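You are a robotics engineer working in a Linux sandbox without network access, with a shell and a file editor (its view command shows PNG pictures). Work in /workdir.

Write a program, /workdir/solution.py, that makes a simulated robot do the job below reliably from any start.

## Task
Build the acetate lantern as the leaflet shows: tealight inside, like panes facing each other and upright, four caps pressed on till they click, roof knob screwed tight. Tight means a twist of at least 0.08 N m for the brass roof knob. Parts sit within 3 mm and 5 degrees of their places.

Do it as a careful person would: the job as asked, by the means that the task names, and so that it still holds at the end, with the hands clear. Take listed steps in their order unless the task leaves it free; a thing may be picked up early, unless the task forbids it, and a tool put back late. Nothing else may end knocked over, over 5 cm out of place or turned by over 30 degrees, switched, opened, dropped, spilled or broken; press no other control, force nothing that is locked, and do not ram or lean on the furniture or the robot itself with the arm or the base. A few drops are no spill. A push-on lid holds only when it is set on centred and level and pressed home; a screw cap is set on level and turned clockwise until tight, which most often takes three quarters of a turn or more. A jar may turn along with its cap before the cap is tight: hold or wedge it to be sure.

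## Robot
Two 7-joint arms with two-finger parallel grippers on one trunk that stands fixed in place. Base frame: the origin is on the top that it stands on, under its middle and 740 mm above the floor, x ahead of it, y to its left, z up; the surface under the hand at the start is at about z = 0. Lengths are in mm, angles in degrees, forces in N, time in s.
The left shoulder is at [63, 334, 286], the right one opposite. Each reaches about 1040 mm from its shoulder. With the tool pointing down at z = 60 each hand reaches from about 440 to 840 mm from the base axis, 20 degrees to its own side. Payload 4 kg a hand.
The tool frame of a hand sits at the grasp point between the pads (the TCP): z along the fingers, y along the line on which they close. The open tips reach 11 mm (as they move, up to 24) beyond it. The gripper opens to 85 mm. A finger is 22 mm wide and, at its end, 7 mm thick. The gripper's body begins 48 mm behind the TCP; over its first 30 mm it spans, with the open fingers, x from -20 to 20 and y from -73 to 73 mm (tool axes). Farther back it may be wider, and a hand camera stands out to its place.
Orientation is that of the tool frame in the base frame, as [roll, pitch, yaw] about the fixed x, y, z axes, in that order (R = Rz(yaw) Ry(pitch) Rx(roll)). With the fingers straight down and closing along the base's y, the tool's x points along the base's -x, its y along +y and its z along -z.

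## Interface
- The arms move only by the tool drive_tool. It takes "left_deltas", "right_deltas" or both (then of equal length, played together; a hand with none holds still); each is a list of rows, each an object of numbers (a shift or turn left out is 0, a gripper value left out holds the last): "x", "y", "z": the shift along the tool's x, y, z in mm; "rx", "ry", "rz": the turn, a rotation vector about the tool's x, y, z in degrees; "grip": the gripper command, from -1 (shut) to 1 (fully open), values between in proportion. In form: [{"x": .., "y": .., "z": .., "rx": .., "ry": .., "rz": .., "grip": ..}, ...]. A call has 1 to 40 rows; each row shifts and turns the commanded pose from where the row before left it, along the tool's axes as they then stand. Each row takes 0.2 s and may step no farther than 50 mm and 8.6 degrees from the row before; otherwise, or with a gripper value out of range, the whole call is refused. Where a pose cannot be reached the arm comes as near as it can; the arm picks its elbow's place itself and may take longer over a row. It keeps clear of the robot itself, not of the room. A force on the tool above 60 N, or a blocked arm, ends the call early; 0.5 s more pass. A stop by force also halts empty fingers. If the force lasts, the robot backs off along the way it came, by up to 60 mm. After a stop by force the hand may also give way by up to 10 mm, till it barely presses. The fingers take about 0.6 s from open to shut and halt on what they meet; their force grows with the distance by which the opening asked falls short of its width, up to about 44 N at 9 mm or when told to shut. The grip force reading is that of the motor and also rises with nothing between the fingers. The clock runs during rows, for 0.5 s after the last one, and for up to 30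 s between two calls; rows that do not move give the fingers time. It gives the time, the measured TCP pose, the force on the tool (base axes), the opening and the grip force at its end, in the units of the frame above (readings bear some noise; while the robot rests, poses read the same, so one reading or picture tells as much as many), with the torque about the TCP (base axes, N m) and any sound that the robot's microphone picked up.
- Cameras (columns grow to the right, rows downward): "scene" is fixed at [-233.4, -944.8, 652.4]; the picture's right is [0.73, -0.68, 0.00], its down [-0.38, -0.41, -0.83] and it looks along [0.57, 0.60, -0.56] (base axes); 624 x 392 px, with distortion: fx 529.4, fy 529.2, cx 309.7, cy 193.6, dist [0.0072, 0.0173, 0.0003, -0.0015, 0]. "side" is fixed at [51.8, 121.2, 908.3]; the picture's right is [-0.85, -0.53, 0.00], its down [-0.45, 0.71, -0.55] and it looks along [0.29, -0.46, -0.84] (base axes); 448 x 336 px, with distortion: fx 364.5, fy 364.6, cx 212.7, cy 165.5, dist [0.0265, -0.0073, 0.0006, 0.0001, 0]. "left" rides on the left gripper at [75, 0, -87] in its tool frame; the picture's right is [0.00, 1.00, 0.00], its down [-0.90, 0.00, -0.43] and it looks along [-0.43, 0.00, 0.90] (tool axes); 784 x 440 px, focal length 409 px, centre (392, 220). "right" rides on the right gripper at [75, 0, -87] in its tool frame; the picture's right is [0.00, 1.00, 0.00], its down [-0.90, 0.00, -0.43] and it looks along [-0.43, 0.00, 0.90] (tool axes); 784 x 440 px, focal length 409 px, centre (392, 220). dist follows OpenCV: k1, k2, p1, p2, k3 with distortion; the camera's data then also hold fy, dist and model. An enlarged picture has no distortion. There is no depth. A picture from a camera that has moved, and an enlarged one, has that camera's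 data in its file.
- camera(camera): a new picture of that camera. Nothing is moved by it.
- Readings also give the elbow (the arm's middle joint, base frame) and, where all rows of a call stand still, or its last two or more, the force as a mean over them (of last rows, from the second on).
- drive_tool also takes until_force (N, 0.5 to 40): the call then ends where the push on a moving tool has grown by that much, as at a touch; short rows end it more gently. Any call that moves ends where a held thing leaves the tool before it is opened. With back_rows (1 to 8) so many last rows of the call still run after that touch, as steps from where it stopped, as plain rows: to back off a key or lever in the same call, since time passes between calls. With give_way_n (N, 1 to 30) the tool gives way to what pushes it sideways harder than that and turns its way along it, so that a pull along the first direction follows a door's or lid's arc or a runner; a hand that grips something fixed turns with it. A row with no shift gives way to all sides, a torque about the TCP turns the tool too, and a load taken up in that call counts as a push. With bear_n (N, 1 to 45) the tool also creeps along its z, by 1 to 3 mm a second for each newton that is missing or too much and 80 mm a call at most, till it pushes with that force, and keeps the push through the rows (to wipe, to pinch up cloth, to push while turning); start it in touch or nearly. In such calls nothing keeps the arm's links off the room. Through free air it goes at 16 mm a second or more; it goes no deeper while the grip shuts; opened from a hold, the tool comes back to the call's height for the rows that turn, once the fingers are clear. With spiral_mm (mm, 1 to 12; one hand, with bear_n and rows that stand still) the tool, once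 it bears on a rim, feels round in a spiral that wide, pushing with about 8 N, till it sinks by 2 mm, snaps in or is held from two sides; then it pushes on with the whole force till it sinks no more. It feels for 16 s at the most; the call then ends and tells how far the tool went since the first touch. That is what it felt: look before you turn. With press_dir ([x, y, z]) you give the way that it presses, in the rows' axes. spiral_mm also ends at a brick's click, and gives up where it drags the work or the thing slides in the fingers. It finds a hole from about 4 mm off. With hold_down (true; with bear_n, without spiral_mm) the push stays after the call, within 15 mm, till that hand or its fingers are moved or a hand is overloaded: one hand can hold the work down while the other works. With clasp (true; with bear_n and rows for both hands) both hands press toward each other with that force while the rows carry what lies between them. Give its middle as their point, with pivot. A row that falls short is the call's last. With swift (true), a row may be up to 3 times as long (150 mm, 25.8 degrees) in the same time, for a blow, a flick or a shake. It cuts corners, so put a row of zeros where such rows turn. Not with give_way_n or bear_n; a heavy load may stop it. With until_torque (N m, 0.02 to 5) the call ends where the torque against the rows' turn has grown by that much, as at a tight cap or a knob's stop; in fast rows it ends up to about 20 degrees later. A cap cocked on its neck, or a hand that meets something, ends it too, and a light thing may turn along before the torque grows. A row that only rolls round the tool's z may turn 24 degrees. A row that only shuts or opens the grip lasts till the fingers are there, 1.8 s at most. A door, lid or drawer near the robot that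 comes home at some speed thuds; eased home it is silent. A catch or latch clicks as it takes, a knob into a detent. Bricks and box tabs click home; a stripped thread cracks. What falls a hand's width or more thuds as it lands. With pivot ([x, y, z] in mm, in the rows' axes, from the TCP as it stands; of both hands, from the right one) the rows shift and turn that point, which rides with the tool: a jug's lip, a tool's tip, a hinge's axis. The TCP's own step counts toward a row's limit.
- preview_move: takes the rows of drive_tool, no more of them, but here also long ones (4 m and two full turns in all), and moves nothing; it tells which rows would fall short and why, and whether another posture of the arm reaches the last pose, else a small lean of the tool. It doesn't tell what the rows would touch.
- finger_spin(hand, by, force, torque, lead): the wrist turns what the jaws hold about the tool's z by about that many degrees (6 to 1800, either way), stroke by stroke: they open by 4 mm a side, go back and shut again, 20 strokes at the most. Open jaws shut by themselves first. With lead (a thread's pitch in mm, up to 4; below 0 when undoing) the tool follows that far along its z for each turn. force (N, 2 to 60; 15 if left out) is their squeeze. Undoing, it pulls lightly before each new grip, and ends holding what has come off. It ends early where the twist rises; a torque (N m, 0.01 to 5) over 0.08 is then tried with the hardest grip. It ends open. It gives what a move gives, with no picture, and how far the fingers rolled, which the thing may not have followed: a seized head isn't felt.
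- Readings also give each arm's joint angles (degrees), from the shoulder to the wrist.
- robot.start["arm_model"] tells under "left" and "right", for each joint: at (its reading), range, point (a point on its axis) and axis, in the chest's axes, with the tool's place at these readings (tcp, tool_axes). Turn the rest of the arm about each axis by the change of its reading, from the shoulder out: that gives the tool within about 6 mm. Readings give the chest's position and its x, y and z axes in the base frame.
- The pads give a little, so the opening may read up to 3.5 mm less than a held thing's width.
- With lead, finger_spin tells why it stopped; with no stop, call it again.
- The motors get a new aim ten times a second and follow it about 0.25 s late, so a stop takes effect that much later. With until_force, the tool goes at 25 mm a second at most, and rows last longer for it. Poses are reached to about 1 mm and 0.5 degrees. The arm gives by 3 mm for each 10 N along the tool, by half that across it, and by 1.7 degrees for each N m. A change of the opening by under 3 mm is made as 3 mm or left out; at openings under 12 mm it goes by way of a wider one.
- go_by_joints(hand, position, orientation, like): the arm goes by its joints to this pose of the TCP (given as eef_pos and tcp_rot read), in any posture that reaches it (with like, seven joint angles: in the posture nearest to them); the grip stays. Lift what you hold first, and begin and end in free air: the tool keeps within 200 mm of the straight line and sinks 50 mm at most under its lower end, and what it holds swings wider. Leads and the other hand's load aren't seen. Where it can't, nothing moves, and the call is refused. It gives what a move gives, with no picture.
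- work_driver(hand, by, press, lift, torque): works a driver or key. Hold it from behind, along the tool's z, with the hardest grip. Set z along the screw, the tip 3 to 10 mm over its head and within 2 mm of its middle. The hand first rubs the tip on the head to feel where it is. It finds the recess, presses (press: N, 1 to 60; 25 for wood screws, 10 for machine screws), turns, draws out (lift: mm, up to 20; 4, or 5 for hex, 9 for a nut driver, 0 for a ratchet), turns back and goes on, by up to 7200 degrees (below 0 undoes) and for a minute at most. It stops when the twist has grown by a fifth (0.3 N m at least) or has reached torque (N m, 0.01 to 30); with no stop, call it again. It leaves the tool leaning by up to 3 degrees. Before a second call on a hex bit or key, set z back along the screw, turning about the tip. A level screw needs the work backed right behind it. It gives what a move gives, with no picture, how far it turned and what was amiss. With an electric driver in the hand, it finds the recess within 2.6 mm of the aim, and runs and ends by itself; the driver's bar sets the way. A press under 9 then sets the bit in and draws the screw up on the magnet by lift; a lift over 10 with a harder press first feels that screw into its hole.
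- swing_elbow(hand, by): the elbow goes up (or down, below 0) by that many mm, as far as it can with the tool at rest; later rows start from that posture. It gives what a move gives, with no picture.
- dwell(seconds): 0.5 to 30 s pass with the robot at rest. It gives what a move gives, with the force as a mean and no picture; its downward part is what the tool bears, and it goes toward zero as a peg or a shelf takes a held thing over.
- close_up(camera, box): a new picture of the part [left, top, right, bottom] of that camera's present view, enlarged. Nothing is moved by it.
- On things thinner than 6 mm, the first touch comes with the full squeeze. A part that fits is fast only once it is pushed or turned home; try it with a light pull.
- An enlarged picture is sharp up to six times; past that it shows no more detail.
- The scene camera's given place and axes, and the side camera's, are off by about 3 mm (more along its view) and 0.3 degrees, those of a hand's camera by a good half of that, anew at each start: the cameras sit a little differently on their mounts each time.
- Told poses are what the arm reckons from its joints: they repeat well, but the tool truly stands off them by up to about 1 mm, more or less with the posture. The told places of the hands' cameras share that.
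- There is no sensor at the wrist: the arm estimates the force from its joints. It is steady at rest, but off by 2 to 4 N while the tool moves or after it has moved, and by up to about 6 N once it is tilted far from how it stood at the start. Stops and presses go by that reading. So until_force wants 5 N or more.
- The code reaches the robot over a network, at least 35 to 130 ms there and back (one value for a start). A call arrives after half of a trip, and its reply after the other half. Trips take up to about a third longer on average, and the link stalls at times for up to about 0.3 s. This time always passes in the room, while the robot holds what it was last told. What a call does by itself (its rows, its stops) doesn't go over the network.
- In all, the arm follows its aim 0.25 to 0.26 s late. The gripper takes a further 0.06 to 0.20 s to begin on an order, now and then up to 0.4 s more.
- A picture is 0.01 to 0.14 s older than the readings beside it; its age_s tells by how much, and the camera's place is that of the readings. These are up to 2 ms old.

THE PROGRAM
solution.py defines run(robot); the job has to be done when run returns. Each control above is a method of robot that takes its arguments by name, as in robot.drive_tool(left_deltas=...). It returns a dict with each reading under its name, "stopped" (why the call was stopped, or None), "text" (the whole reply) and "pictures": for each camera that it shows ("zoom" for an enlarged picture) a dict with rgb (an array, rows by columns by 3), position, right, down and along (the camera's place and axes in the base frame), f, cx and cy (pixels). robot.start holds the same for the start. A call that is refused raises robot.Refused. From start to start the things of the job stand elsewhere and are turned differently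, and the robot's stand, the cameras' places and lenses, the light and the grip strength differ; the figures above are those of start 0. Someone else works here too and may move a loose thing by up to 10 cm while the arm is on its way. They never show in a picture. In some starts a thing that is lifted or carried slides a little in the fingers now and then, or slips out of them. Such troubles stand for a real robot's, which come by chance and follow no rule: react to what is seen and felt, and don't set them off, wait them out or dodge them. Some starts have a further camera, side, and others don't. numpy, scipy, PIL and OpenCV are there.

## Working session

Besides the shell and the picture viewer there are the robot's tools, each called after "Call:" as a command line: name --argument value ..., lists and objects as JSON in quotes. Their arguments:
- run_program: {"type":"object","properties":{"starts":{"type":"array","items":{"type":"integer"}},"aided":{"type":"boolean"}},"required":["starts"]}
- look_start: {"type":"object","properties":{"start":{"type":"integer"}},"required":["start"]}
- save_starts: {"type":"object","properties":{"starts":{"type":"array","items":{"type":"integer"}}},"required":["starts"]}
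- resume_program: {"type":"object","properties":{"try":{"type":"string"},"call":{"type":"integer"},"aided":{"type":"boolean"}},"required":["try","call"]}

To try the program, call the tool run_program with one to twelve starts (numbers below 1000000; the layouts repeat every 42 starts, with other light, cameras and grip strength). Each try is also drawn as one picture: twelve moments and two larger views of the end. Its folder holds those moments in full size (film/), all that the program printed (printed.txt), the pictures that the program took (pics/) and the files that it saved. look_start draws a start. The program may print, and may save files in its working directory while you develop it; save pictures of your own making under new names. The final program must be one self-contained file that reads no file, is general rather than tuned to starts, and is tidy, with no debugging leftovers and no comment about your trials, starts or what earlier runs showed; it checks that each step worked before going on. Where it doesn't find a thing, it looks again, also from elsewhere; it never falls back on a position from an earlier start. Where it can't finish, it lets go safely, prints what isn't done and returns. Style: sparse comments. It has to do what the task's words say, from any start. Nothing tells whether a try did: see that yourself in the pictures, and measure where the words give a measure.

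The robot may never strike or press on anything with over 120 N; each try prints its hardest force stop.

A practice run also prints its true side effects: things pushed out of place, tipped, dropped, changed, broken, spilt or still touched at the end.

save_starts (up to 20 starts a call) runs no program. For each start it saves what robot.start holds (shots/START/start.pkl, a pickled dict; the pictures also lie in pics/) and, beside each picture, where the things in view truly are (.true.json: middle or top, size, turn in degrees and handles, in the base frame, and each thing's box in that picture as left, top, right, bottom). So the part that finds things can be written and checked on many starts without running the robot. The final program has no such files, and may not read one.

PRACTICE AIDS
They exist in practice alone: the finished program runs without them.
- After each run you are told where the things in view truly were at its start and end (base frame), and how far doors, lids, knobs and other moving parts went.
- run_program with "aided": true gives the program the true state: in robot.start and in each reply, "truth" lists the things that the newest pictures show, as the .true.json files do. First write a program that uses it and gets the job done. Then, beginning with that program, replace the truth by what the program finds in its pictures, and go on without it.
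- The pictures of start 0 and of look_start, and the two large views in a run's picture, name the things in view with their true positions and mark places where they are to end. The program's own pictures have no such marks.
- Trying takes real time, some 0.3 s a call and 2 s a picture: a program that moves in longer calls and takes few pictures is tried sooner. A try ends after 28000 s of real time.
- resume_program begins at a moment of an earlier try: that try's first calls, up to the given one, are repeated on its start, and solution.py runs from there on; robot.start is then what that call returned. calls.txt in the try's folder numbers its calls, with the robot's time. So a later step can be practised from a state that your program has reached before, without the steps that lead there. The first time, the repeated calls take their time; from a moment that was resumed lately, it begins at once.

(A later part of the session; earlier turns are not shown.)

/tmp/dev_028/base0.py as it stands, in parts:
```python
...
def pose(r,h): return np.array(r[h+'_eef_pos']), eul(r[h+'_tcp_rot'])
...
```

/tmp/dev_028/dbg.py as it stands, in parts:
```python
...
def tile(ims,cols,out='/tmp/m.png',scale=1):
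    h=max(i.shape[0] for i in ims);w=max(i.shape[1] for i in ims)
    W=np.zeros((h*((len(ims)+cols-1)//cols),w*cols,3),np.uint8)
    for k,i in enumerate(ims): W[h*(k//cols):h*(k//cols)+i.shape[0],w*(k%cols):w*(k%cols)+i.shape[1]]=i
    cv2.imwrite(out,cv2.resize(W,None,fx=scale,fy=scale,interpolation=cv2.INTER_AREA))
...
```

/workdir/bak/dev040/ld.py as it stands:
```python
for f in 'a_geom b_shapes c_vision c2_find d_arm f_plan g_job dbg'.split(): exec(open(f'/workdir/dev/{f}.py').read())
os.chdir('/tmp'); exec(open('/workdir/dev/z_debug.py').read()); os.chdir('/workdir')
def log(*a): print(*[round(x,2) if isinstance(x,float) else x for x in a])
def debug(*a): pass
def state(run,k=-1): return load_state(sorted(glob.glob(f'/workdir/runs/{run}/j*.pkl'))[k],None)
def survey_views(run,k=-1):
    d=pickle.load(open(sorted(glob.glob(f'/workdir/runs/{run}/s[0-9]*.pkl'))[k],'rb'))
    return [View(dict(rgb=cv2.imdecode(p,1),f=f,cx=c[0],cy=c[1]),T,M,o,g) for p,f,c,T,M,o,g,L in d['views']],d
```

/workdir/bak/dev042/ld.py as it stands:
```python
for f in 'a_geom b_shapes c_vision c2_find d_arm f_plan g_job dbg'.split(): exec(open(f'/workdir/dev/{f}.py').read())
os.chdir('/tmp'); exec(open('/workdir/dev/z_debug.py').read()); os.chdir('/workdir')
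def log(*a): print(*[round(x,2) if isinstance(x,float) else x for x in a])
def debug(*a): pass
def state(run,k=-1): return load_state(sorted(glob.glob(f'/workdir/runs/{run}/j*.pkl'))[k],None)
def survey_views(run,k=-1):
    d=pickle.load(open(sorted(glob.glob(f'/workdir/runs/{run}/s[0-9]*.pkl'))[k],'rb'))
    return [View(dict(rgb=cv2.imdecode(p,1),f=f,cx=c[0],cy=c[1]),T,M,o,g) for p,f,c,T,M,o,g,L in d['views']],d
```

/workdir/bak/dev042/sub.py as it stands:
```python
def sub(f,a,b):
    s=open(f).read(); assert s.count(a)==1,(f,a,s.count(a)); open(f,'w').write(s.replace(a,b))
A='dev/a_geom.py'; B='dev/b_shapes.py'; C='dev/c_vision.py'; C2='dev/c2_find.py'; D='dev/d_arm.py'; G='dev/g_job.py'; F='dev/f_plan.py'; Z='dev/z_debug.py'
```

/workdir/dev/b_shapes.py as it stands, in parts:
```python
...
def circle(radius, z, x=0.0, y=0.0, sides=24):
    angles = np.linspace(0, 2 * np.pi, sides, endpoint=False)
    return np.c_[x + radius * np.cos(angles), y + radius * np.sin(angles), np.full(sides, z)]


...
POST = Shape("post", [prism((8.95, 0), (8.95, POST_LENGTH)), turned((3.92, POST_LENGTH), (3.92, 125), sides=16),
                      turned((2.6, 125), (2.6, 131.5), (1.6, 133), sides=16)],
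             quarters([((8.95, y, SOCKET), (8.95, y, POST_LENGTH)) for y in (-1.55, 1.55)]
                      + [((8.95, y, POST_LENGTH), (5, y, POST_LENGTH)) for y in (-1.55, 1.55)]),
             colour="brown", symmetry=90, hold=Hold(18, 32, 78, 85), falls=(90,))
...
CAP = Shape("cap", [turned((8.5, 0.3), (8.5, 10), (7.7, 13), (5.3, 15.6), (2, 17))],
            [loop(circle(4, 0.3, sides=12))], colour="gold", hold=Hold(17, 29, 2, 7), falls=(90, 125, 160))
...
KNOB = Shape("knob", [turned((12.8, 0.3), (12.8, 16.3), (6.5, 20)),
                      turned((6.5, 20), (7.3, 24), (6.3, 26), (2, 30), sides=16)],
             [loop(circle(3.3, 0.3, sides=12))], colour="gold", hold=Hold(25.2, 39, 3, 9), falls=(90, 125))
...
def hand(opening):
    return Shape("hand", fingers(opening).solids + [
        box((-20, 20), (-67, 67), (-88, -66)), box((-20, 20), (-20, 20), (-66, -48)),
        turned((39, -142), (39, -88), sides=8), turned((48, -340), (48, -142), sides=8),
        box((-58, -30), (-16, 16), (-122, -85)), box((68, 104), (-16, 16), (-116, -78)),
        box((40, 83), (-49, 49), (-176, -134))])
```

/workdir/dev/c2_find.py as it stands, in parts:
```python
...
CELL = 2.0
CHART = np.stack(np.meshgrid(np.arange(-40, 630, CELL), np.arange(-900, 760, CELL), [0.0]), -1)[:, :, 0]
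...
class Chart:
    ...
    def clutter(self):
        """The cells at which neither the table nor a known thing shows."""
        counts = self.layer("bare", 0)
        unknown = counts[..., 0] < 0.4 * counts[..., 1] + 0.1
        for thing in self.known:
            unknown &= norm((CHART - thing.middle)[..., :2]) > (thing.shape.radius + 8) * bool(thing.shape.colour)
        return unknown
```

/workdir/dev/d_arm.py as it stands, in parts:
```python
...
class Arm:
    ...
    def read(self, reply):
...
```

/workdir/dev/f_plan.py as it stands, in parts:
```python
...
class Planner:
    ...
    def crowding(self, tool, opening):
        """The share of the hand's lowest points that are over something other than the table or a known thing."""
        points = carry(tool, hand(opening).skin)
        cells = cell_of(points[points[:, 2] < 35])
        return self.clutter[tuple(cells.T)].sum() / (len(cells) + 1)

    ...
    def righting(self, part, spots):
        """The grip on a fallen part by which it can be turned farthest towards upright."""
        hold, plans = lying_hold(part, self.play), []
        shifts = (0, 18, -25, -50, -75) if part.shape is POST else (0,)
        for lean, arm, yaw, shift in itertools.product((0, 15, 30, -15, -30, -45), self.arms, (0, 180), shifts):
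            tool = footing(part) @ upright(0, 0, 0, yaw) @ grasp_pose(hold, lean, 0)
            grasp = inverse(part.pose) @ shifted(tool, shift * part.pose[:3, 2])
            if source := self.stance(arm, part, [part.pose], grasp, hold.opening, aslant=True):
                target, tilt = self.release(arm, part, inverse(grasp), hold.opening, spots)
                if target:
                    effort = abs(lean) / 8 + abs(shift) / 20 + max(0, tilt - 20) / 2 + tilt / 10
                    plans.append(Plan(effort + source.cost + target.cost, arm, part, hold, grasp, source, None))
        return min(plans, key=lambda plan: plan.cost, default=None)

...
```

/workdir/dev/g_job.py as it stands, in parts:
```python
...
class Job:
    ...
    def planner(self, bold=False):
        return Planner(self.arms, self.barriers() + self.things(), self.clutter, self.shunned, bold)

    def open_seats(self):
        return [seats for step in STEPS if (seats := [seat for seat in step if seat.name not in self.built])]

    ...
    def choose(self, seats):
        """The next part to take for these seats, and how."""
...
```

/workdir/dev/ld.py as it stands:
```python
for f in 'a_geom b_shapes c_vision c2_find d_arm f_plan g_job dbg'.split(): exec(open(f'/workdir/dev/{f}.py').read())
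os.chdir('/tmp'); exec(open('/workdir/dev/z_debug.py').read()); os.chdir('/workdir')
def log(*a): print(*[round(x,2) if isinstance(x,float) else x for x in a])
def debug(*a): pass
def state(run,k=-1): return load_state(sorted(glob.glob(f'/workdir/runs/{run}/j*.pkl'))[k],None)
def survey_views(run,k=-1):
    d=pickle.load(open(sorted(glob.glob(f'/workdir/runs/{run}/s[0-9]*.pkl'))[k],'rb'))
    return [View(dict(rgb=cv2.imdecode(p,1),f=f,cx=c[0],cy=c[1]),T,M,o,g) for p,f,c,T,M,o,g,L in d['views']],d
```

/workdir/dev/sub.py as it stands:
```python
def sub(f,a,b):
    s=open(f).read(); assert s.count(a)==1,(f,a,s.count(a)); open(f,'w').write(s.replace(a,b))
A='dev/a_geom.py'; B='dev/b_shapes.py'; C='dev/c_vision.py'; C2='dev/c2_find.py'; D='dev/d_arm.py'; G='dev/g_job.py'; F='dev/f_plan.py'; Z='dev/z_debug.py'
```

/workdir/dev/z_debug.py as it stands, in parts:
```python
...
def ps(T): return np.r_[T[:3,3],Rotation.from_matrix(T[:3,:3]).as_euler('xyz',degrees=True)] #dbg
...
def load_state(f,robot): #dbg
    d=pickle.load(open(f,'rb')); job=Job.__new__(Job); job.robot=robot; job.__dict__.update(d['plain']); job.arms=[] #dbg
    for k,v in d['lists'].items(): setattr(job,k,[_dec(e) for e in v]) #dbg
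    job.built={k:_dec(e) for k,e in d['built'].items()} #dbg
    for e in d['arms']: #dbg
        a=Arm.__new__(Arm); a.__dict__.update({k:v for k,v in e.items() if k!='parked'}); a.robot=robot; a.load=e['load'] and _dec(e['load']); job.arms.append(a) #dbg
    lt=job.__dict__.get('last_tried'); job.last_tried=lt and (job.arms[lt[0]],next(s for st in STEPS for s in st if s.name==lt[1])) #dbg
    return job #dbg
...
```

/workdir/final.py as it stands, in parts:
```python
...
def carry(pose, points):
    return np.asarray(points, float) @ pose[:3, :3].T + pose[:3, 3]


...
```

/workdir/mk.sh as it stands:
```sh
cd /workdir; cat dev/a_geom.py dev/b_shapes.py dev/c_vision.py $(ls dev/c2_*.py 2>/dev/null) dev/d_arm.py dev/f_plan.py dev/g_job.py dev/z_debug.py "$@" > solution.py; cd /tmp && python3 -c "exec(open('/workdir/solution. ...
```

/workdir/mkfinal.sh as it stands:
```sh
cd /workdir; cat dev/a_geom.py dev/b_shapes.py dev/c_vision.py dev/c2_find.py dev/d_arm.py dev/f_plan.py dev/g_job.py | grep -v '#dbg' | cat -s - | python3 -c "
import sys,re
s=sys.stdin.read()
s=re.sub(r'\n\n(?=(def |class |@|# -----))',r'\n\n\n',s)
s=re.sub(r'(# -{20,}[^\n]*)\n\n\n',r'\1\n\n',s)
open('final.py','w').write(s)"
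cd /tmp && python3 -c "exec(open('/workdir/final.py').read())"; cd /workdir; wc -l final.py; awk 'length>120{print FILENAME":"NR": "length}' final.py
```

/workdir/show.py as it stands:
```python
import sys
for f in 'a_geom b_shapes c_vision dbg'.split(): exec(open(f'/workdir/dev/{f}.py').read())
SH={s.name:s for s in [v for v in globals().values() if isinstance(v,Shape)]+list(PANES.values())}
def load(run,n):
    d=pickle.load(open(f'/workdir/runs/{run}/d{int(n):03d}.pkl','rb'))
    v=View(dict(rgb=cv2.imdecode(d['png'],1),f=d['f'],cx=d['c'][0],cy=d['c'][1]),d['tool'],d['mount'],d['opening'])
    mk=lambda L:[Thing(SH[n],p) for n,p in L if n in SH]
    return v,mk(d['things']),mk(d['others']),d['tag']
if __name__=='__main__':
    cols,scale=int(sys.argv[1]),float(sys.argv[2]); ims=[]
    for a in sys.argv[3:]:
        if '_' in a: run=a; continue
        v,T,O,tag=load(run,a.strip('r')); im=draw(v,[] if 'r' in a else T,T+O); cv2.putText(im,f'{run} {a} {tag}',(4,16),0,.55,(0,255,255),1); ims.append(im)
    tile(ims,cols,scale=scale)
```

```bash
cd /workdir; grep -v "   cand\|   lantern" runs/043_start312/log.txt | cut -c1-190; grep "cand knob" runs/043_start312/log.txt | tail -32 | cut -c1-120
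```

```text
resume /workdir/runs/042_start312/j00578.6.pkl 578.60
  2 lantern base 0.79 [0.02 0.01 0.28 -0.00 0.00 0.12]
  4 check top frame 0.49 0.93 [0.44 -1.12 7.08] [0.48 0.49 0.49]
STOCK missing [('top frame', 1)] []
STOCK missing [] []
state 680.60
== top frame left -22 7.50 [0.00 0.00 1.00] t 666.40
MISS left [-0.95 1.40 3.14 0.19 -0.40 0.03] [72.20 50.70 -5.90 49.90 6.10 55.00 -3.00]
  5 lantern base 0.87 [0.81 -0.35 0.07 -0.00 0.00 1.29]
  6 guide post [0.53 -0.28 0.00 -0.06 -0.08 0.30]
  7 guide post [0.00 0.00 -0.00 0.00 0.00 0.00]
  8 guide post [0.00 0.00 0.00 -0.00 0.00 0.00]
  9 guide post [-0.00 -0.00 0.00 0.00 0.00 -0.00]
pins [0.39 -0.10 -0.44 0.38 0.08 -0.35 -0.05 0.06]
  11 take top frame 0.98 0.97 [0.12 0.20 0.47 -5.26 0.36 0.17] [1.27]
grip 30.80 err [-0.25 -0.48 0.00 -0.26 0.28 -0.18] [-0.80 0.20 -1.00] t 735.00
  12 lantern base 0.88 [-0.61 0.59 0.26 0.00 -0.00 -1.35]
  13 guide post [-0.00 -0.00 -0.00 -0.00 0.00 0.00]
  14 guide post [0.00 0.00 0.00 0.00 0.00 -0.00]
  15 guide post [-0.10 0.13 0.00 0.02 0.01 0.29]
  16 guide post [0.07 0.01 0.00 0.02 0.01 1.40]
pins [0.37 -0.10 -0.46 0.36 0.02 -0.29 0.05 0.02]
lower 28 False [-0.28 -0.12 27.59 0.04 -0.14 -0.13] [-0.90 0.70 0.50]
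  17 load top frame 0.89 [-0.21 -0.05 -0.78 0.06 0.02 0.01] [0.89 0.84 0.57 0.50 0.59 0.57 0.86 0.79 0.81 0.87 0.86 0.87 0.85 0.60 0.62 0.54 0.55 0.56] t 743.10
  18 near post [-0.00 -0.00 -0.00 -0.00 0.00 0.00]
sight [-0.40 -0.22 27.31 0.10 -0.12 -0.12]
lower 22 False [0.21 0.24 21.71 0.10 -0.12 -0.12] [1.00 -0.90 -0.90]
lower 14 False [-0.08 0.18 13.98 0.01 0.18 0.14] [-0.60 -0.80 0.10]
lower 7 False [0.88 -0.45 8.12 -0.27 -0.02 0.13] [-0.30 0.60 0.90]
lower -6 True [0.80 0.01 5.08 -0.45 -0.12 0.16] [-0.30 0.60 0.30]
  19 load top frame 0.85 [-0.06 0.06 -4.85 1.16 0.03 0.12] [0.52 0.76 0.76 0.46 0.44 0.50 0.47 0.43 0.49 0.38 0.47 0.85 0.85 0.84 0.84 0.85 0.63 0.62] t 753.70
  20 near post [-0.00 -0.00 -0.00 -0.00 0.00 0.00]
sight [0.44 -0.33 20.23 1.17 0.21 0.27]
lower 22 False [0.00 0.51 22.28 0.06 0.10 0.32] [-0.30 0.60 -1.30]
lower 14 False [0.47 -0.08 14.11 -0.31 -0.10 -0.23] [0.30 -0.60 0.20]
lower 7 False [-0.16 -0.18 6.91 -0.31 -0.10 -0.23] [0.10 0.00 0.60]
lower -6 True [0.56 -0.15 0.39 0.43 -0.40 -0.13] [1.60 0.70 0.50]
  21 load top frame 0.91 [-0.04 -0.07 -0.09 0.04 0.21 0.06] [0.91] t 763.00
  22 near post [0.21 -0.19 -0.00 0.00 0.00 0.01]
sight [-0.09 -0.61 0.74 0.28 0.12 -0.05]
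  24 lantern base 0.76 [-0.06 0.15 -0.49 -0.00 0.00 0.10]
  26 check top frame 0.96 0.95 [-0.02 -0.24 0.16] [0.96 0.92 0.41]
state 769.80
== roof right 15 7.40 [0.00 0.00 1.00] t 713.10
  27 take roof 0.92 0.89 [-0.72 0.48 -0.85 0.00 -0.00 0.10] [1.18]
grip 19.90 err [0.16 -0.08 0.16 0.21 -0.20 0.04] [1.20 1.90 1.70] t 795.70
  28 lantern base 0.85 [-0.83 0.74 -0.66 -0.00 0.00 -0.14]
  29 guide top frame [0.07 0.17 -0.00 -0.14 -0.06 0.04]
lower 16 False [-0.40 -0.09 16.21 0.00 0.00 0.13] [-0.20 2.50 1.20]
  30 load roof 0.91 [-0.05 -0.15 0.63 -0.07 -0.36 0.04] [0.91] t 807.80
  31 near top frame [0.08 -0.44 0.00 0.00 -0.00 0.03]
sight [-0.97 -0.27 16.95 -0.07 -0.36 0.15]
lower 10 False [4.03 1.84 10.75 -0.07 -0.36 0.05] [-1.00 2.70 1.30]
lower 2 True [4.36 0.96 7.56 -0.26 0.04 0.10] [-1.80 2.70 1.40]
TROUBLE injected roof
state 811.60
  33 lantern base 0.86 [0.03 -0.06 0.18 -0.00 -0.00 0.04]
  35 check roof 0.56 0.89 [0.33 -3.85 7.62] [0.56 0.50 0.51]
STOCK missing [('roof', 1)] []
STOCK missing [] []
state 906.60
== roof left -30 8.60 [0.00 0.00 1.00] t 890.90
  37 take roof 0.91 0.91 [0.42 0.29 1.53 -0.08 -6.09 0.17] [1.19]
grip 19.90 err [0.31 0.39 -0.34 0.22 0.21 -0.29] [-0.20 0.60 2.90] t 961.90
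  38 lantern base 0.99 [0.12 0.30 0.35 0.00 0.00 -0.09]
  39 guide top frame [-0.00 -0.00 -0.00 0.03 0.01 0.00]
lower 16 False [0.08 0.58 14.59 0.18 -0.09 -0.05] [0.90 -0.50 -0.80]
  40 load roof 0.97 [0.02 0.01 -0.37 0.04 -0.05 -0.25] [0.97] t 970.00
  41 near top frame [0.05 0.17 0.00 0.00 -0.00 -0.01]
sight [0.10 0.64 14.82 0.22 -0.15 -0.28]
lower 10 False [0.41 0.65 9.72 0.22 -0.15 0.32] [0.30 0.40 -0.50]
lower 2 False [-0.67 -0.53 1.57 -0.13 0.35 -0.29] [0.30 -0.30 0.10]
lower -6 True [-0.08 -0.18 0.89 -0.04 0.15 -0.24] [-0.40 -0.90 0.00]
  43 lantern base 0.96 [-0.01 -0.22 -0.18 -0.00 -0.00 0.00]
  45 check roof 0.97 0.93 [-0.47 0.40 0.26] [0.97 0.90 0.91]
state 981.20
== knob left 0 4.40 [0.00 0.00 1.00] t 981.20
  46 take knob 0.87 0.91 [0.51 -0.44 -0.41 0.00 0.00 -0.00] [1.14]
grip 0.00 err [0.05 0.38 1.09 0.10 -0.10 -0.30] [-0.50 -0.60 -0.30] t 999.50
TROUBLE the fingers missed the knob
state 999.50
STOCK missing [] []
state 1038.20
== knob left 0 4.70 [0.00 0.00 1.00] t 1024.10
MISS left [0.36 -1.51 2.62 0.20 -0.10 -0.10] [54.10 31.70 -42.40 85.70 22.20 71.20 -19.60]
  47 take knob 0.87 0.91 [-0.08 -0.12 -0.54 0.00 0.00 -0.00] [1.15]
grip 25.50 err [-0.24 -0.63 -0.31 -0.20 0.00 -0.00] [-1.40 0.40 -0.70] t 1079.70
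stage [440.02 0.03 -0.26 0.20 0.00 -30.00] 0
  48 load knob 0.74 [-0.22 0.07 0.42 0.00 -0.21 0.00] [0.74 -0.22 -0.26 0.24 0.24 0.25 0.20 0.21 0.18] t 1086.00
state 1102.10
== knob right 0 10.60 [0.00 0.00 1.00] t 1058.10
  49 take knob 0.77 0.92 [-0.14 -0.30 -0.74 0.00 0.00 0.00] [1.05 1.05 0.56 0.56 0.54]
grip 26.00 err [-0.44 0.09 0.39 0.00 0.10 0.40] [1.80 1.60 1.20] t 1128.20
HEARD heard: thud t 1131.00
STOP stopped in row 6 (right hand): the held thing left the tool; the commanded pose is now the measured one
SLIP knob [439.39 -0.64 216.40] t 1131.00 width 0.00
TROUBLE the knob slipped out of the right hand
state 1131.00
STOCK missing [('knob', 1)] []
MISS right [0.12 -2.22 2.40 0.10 0.00 -0.10] [-26.30 7.50 23.40 82.20 -3.10 90.90 3.50]
elbow 55.90 [-0.90 9.80 55.80 82.40 -8.00 92.00 10.10]
STOCK missing [] [('knob', array([380., 184.,  13., -60.,  90.,   0.]))]
state 1221.80
== knob left -60 17.30 [0.00 0.00 1.00] t 1207.50
  51 take knob 0.75 0.69 [0.58 -11.65 9.36 -93.02 0.00 0.00] [0.91 0.91 0.50 0.50 0.44]
state 1263.80
== knob right 60 15.40 [0.00 0.00 1.00] t 1253.90
  53 take knob 0.85 0.82 [-0.24 -0.26 -0.70 -0.28 0.00 0.00] [1.05 1.05 0.55 0.54 0.53]
blocked False [5.37 -2.66 -15.32 0.70 -0.10 0.17] [0.70 -0.10 -0.60] stopped in row 8 (right hand): the force on the tool changed by as much as was asked; the commanded pose now lies on the 
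TROUBLE the fingers met something on their way down to the knob
state 1294.90
STOCK missing [('knob', 1)] []
MISS left [-0.75 -0.98 2.90 -0.10 -0.60 -0.40] [-1.10 10.20 56.20 82.70 -8.40 92.20 10.20]
elbow 56.20 [-0.90 10.10 56.20 82.80 -8.20 92.00 10.20]
STOCK missing [] [('knob', array([ 396.,  186.,   13., -154.,   90.,    0.]))]
state 1391.30
== knob right 60 22.80 [0.00 0.00 1.00] t 1391.30
MISS right [-1.63 0.79 3.09 -0.44 0.00 -0.28] [65.40 49.20 -18.10 53.10 42.40 89.20 -108.90]
  55 take knob 0.73 0.91 [-0.32 0.62 -0.61 0.69 -0.00 -0.00] [0.96 0.96 0.63 0.58 0.53]
blocked False [7.20 -0.04 -12.70 0.21 0.30 -0.01] [-0.20 -0.10 -0.70] stopped in row 8 (right hand): the force on the tool changed by as much as was asked; the commanded pose now lies on the
TROUBLE the fingers met something on their way down to the knob
state 1446.00
MISS right [-2.22 1.50 -2.30 -0.10 0.30 0.10] [-44.90 7.10 1.70 81.40 -0.10 91.30 0.50]
STOCK missing [('knob', 1)] []
STOCK missing [] [('knob', array([ 396.,  186.,   13., -154.,   90.,    0.]))]
state 1541.50
== knob right -60 25.30 [0.00 0.00 1.00] t 1541.50
  57 take knob 0.77 0.92 [1.21 0.74 0.12 1.07 -0.00 0.00] [0.99 0.99 0.77 0.76 0.76]
blocked False [-4.51 3.01 -12.56 -0.83 -0.00 0.13] [1.70 -0.10 -0.60] stopped in row 8 (right hand): the force on the tool changed by as much as was asked; the commanded pose now lies on the
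TROUBLE the fingers met something on their way down to the knob
state 1600.00
END ['knob']
   cand knob [404.28 136.99 12.80 -57.25 90.00 0.00] [0.57 0.83] 0.57 False
   cand knob [409.05 140.05 20.07 180.00 55.00 -103.97] [0.57 0.90] 0.57 False
   cand knob [417.61 207.63 0.00 -0.00 0.00 -0.00] [0.57 0.63] 0.57 False
   cand knob [233.44 379.03 -0.00 0.00 0.00 0.00] [0.56 0.46] 0.56 False
   cand knob [236.73 363.98 20.07 -180.00 55.00 -70.95] [0.56 0.26] 0.56 False
   cand knob [413.88 150.68 0.00 -0.00 0.00 0.00] [0.55 0.70] 0.55 False
   cand knob [267.24 -404.58 183.88 -11.45 6.06 28.63] [0.39 0.09] 0.39 False
   cand knob [267.69 -404.11 183.16 -9.96 -3.95 29.57] [0.39 0.09] 0.39 False
   cand knob [388.71 189.89 -0.00 -0.00 0.00 0.00] [0.72 0.71] 0.72 False
   cand knob [419.44 207.25 0.00 -0.00 0.00 -0.00] [0.65 0.69] 0.65 False
   cand knob [233.50 378.76 -0.00 0.00 0.00 -0.00] [0.62 0.46] 0.62 False
   cand knob [412.74 152.22 0.00 -0.00 0.00 0.00] [0.54 0.67] 0.54 False
   cand knob [374.25 -656.85 -0.00 -0.00 0.00 0.00] [0.47 0.31] 0.47 False
   cand knob [388.49 188.48 -0.00 0.00 -0.00 0.00] [0.73 0.72] 0.73 False
   cand knob [418.05 197.22 0.00 0.00 0.00 0.00] [0.58 0.64] 0.58 False
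   cand knob [233.47 378.65 -0.00 0.00 0.00 -0.00] [0.58 0.45] 0.58 False
   cand knob [414.16 150.22 0.00 -0.00 0.00 -0.00] [0.53 0.69] 0.53 False
   cand knob [386.35 -695.94 -0.00 -0.00 0.00 0.00] [0.47 0.38] 0.47 False
   cand knob [396.17 186.01 12.80 -154.31 90.00 0.00] [0.90 0.91] 0.90 False
   cand knob [388.49 188.48 -0.00 0.00 -0.00 0.00] [0.73 0.72] 0.73 True
   cand knob [417.12 210.55 20.07 -180.00 55.00 94.19] [0.69 0.86] 0.69 False
   cand knob [390.44 189.94 20.07 -180.00 55.00 -59.92] [0.68 0.51] 0.68 True
   cand knob [411.55 191.82 12.80 -57.99 90.00 0.00] [0.62 0.78] 0.62 False
   cand knob [409.33 140.60 20.07 180.00 55.00 -103.39] [0.62 0.89] 0.62 False
   cand knob [244.87 369.65 12.80 -143.99 90.00 0.00] [0.60 0.41] 0.60 False
   cand knob [418.05 197.22 0.00 0.00 0.00 0.00] [0.58 0.64] 0.58 False
   cand knob [239.10 371.25 20.07 180.00 55.00 -55.84] [0.58 0.41] 0.58 False
   cand knob [233.47 378.65 -0.00 0.00 0.00 -0.00] [0.58 0.45] 0.58 False
   cand knob [404.01 135.60 12.80 -57.01 90.00 0.00] [0.56 0.79] 0.56 False
   cand knob [414.16 150.22 0.00 -0.00 0.00 -0.00] [0.53 0.69] 0.53 False
   cand knob [267.55 -403.05 185.54 -1.55 -6.95 29.63] [0.40 0.10] 0.40 False
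   cand knob [263.63 -402.72 180.05 -3.99 0.55 29.23] [0.38 0.08] 0.38 False
```

```bash
cd /workdir; python3 show.py 3 0.8 043_start312 52 53 54 55 56 57
```

```text
(no output)
```

View /tmp/m.png

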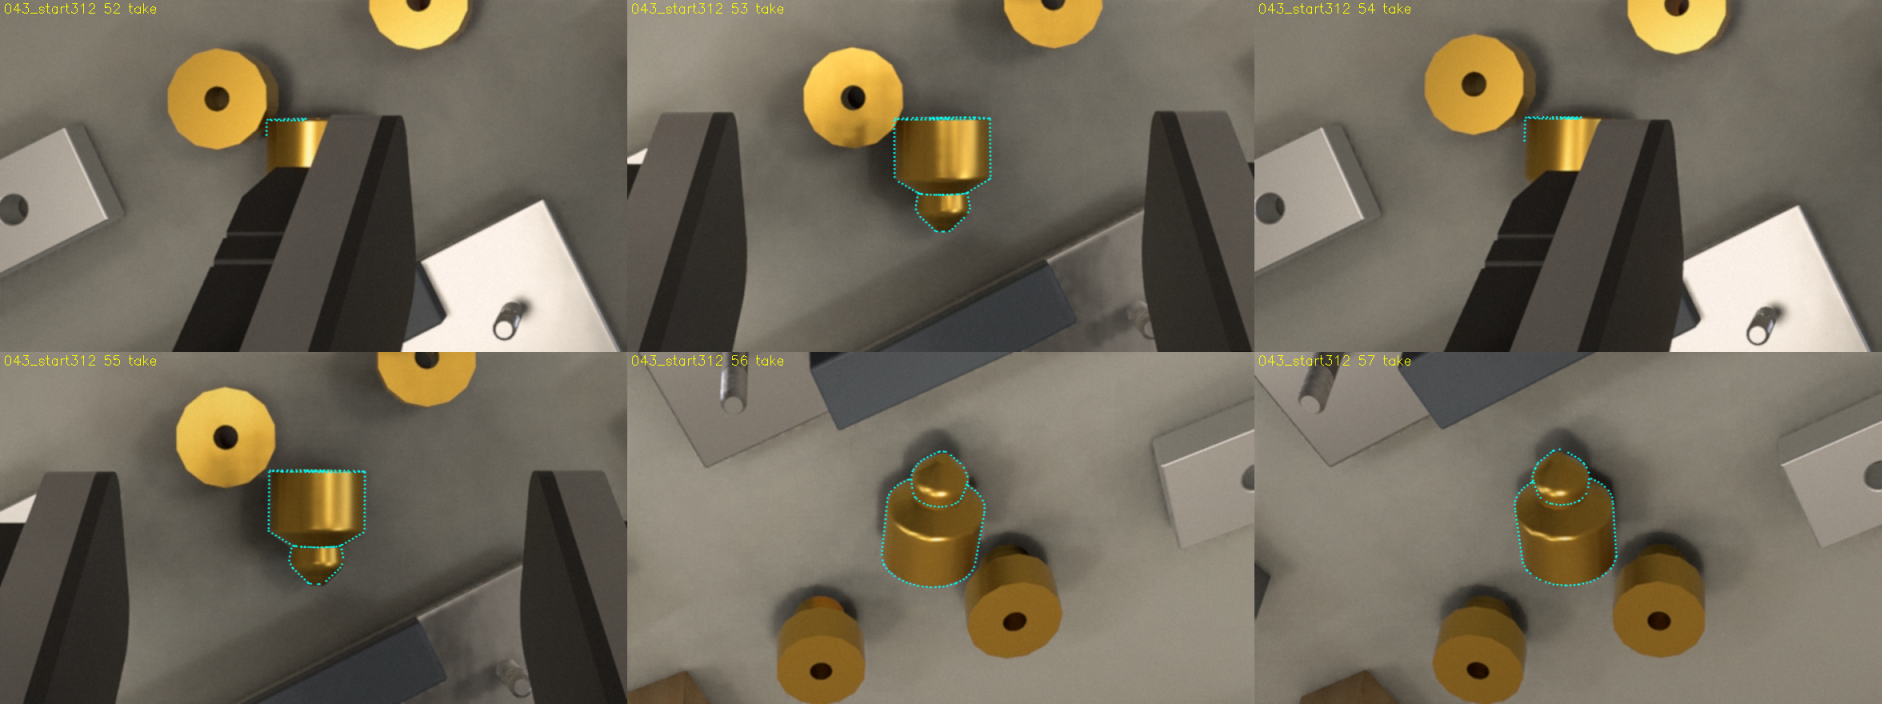

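```bash
cd /workdir; python3 - <<'E'
exec(open('dev/sub.py').read())
sub(F,"""        shifts = (0, 18, -25, -50, -75) if part.shape is POST else (0,)
""","""        shifts = {POST: (0, 18, -25, -50, -75), KNOB: (0, 8), CAP: (0, 6)}.get(part.shape, (0,))
""")
E
sh mk.sh; cat > dev/t23.py <<'E'
exec(open('/workdir/dev/ld.py').read())
for f in sorted(glob.glob('runs/043_start312/j*.pkl')):
    if float(f[-11:-4]) not in (1263.8,1391.3,1541.5): continue
    job=load_state(f,None)
    p=job.choose(job.open_seats()[0]); tool=p.source.pose@p.grasp
    print(f,p.arm.name,round(p.cost,1),ps(p.grasp),job.planner().crowding(tool,round(p.hold.opening)))
    im=cv2.resize(job.clutter.astype(np.uint8)*200,None,fx=8,fy=8,interpolation=cv2.INTER_NEAREST); im=np.dstack([im]*3)
    P=carry(tool,hand(round(p.hold.opening)).skin); P=P[P[:,2]<35]
    for q in P: cv2.circle(im,tuple(((q-CHART[0,0])[:2]/CELL*8+4).astype(int).tolist()),2,(0,0,255),-1)
    for q in p.part.corners: cv2.circle(im,tuple(((q-CHART[0,0])[:2]/CELL*8+4).astype(int).tolist()),2,(0,255,0),-1)
    c=((p.part.middle-CHART[0,0])[:2]/CELL*8).astype(int)
    ims=globals().get('ims',[])+[im[c[1]-250:c[1]+250,c[0]-250:c[0]+250]]
tile(ims,3)
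E
python3 dev/t23.py
```

```text
Traceback (most recent call last):
  File "/workdir/dev/t23.py", line 5, in <module>
    p=job.choose(job.open_seats()[0]); tool=p.source.pose@p.grasp
  File "<string>", line 576, in choose
Trouble: no cap is to be seen
```

View /tmp/m.png

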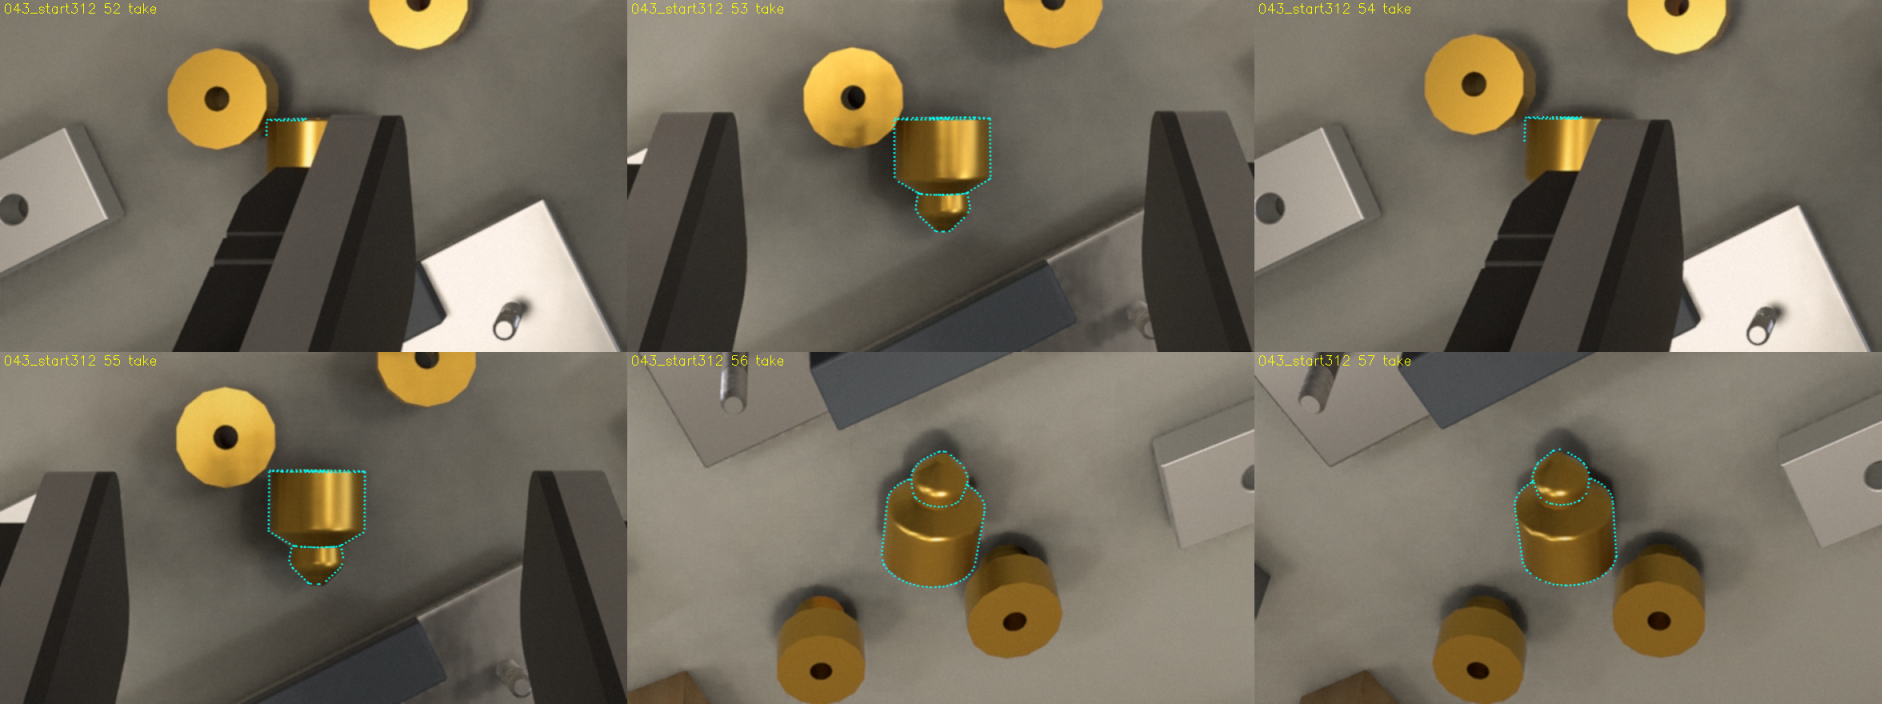

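```bash
cd /workdir; sed -i '1a STEPS.pop(5)' dev/t23.py; python3 dev/t23.py
```

```text
runs/043_start312/j01263.8.pkl right 13.9 [ -14.78    0.     23.21 -180.     60.    180.  ] 0.1523809523809524
runs/043_start312/j01391.3.pkl right 20.0 [ -14.78    0.     23.21 -180.     60.    180.  ] 0.1188118811881188
runs/043_start312/j01541.5.pkl left 22.8 [-12.47  -0.    17.    -0.    90.     0.  ] 0.0
```

View /tmp/m.png

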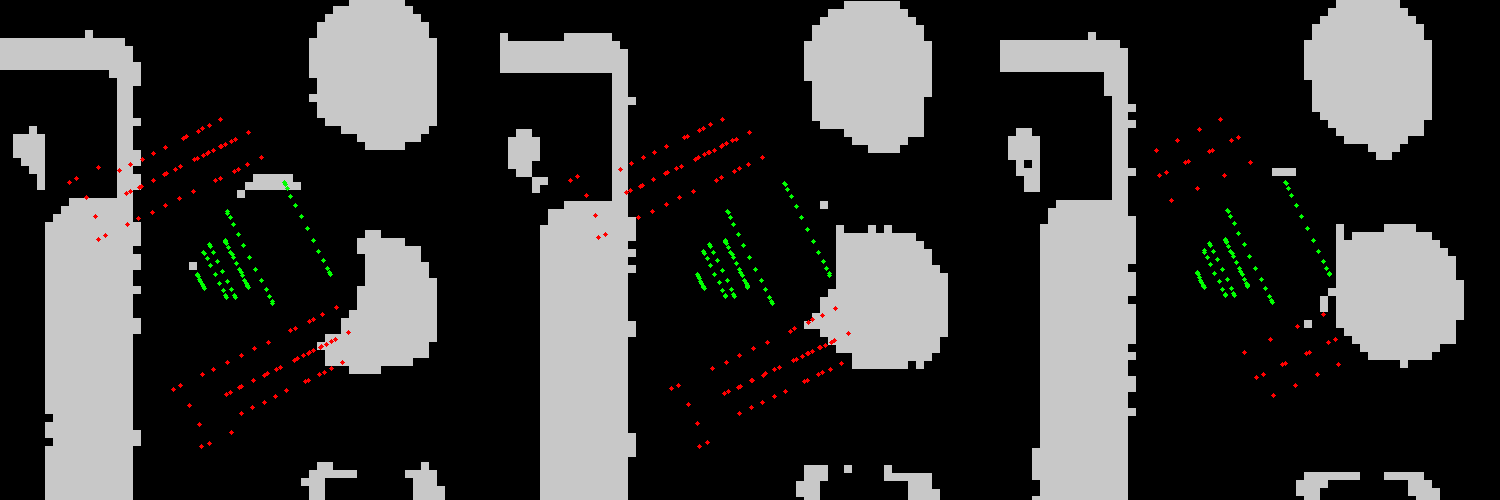

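```bash
cd /workdir; sh mk.sh; sh mkfinal.sh; cp -r dev bak/dev044
```

```text
1849 final.py
```

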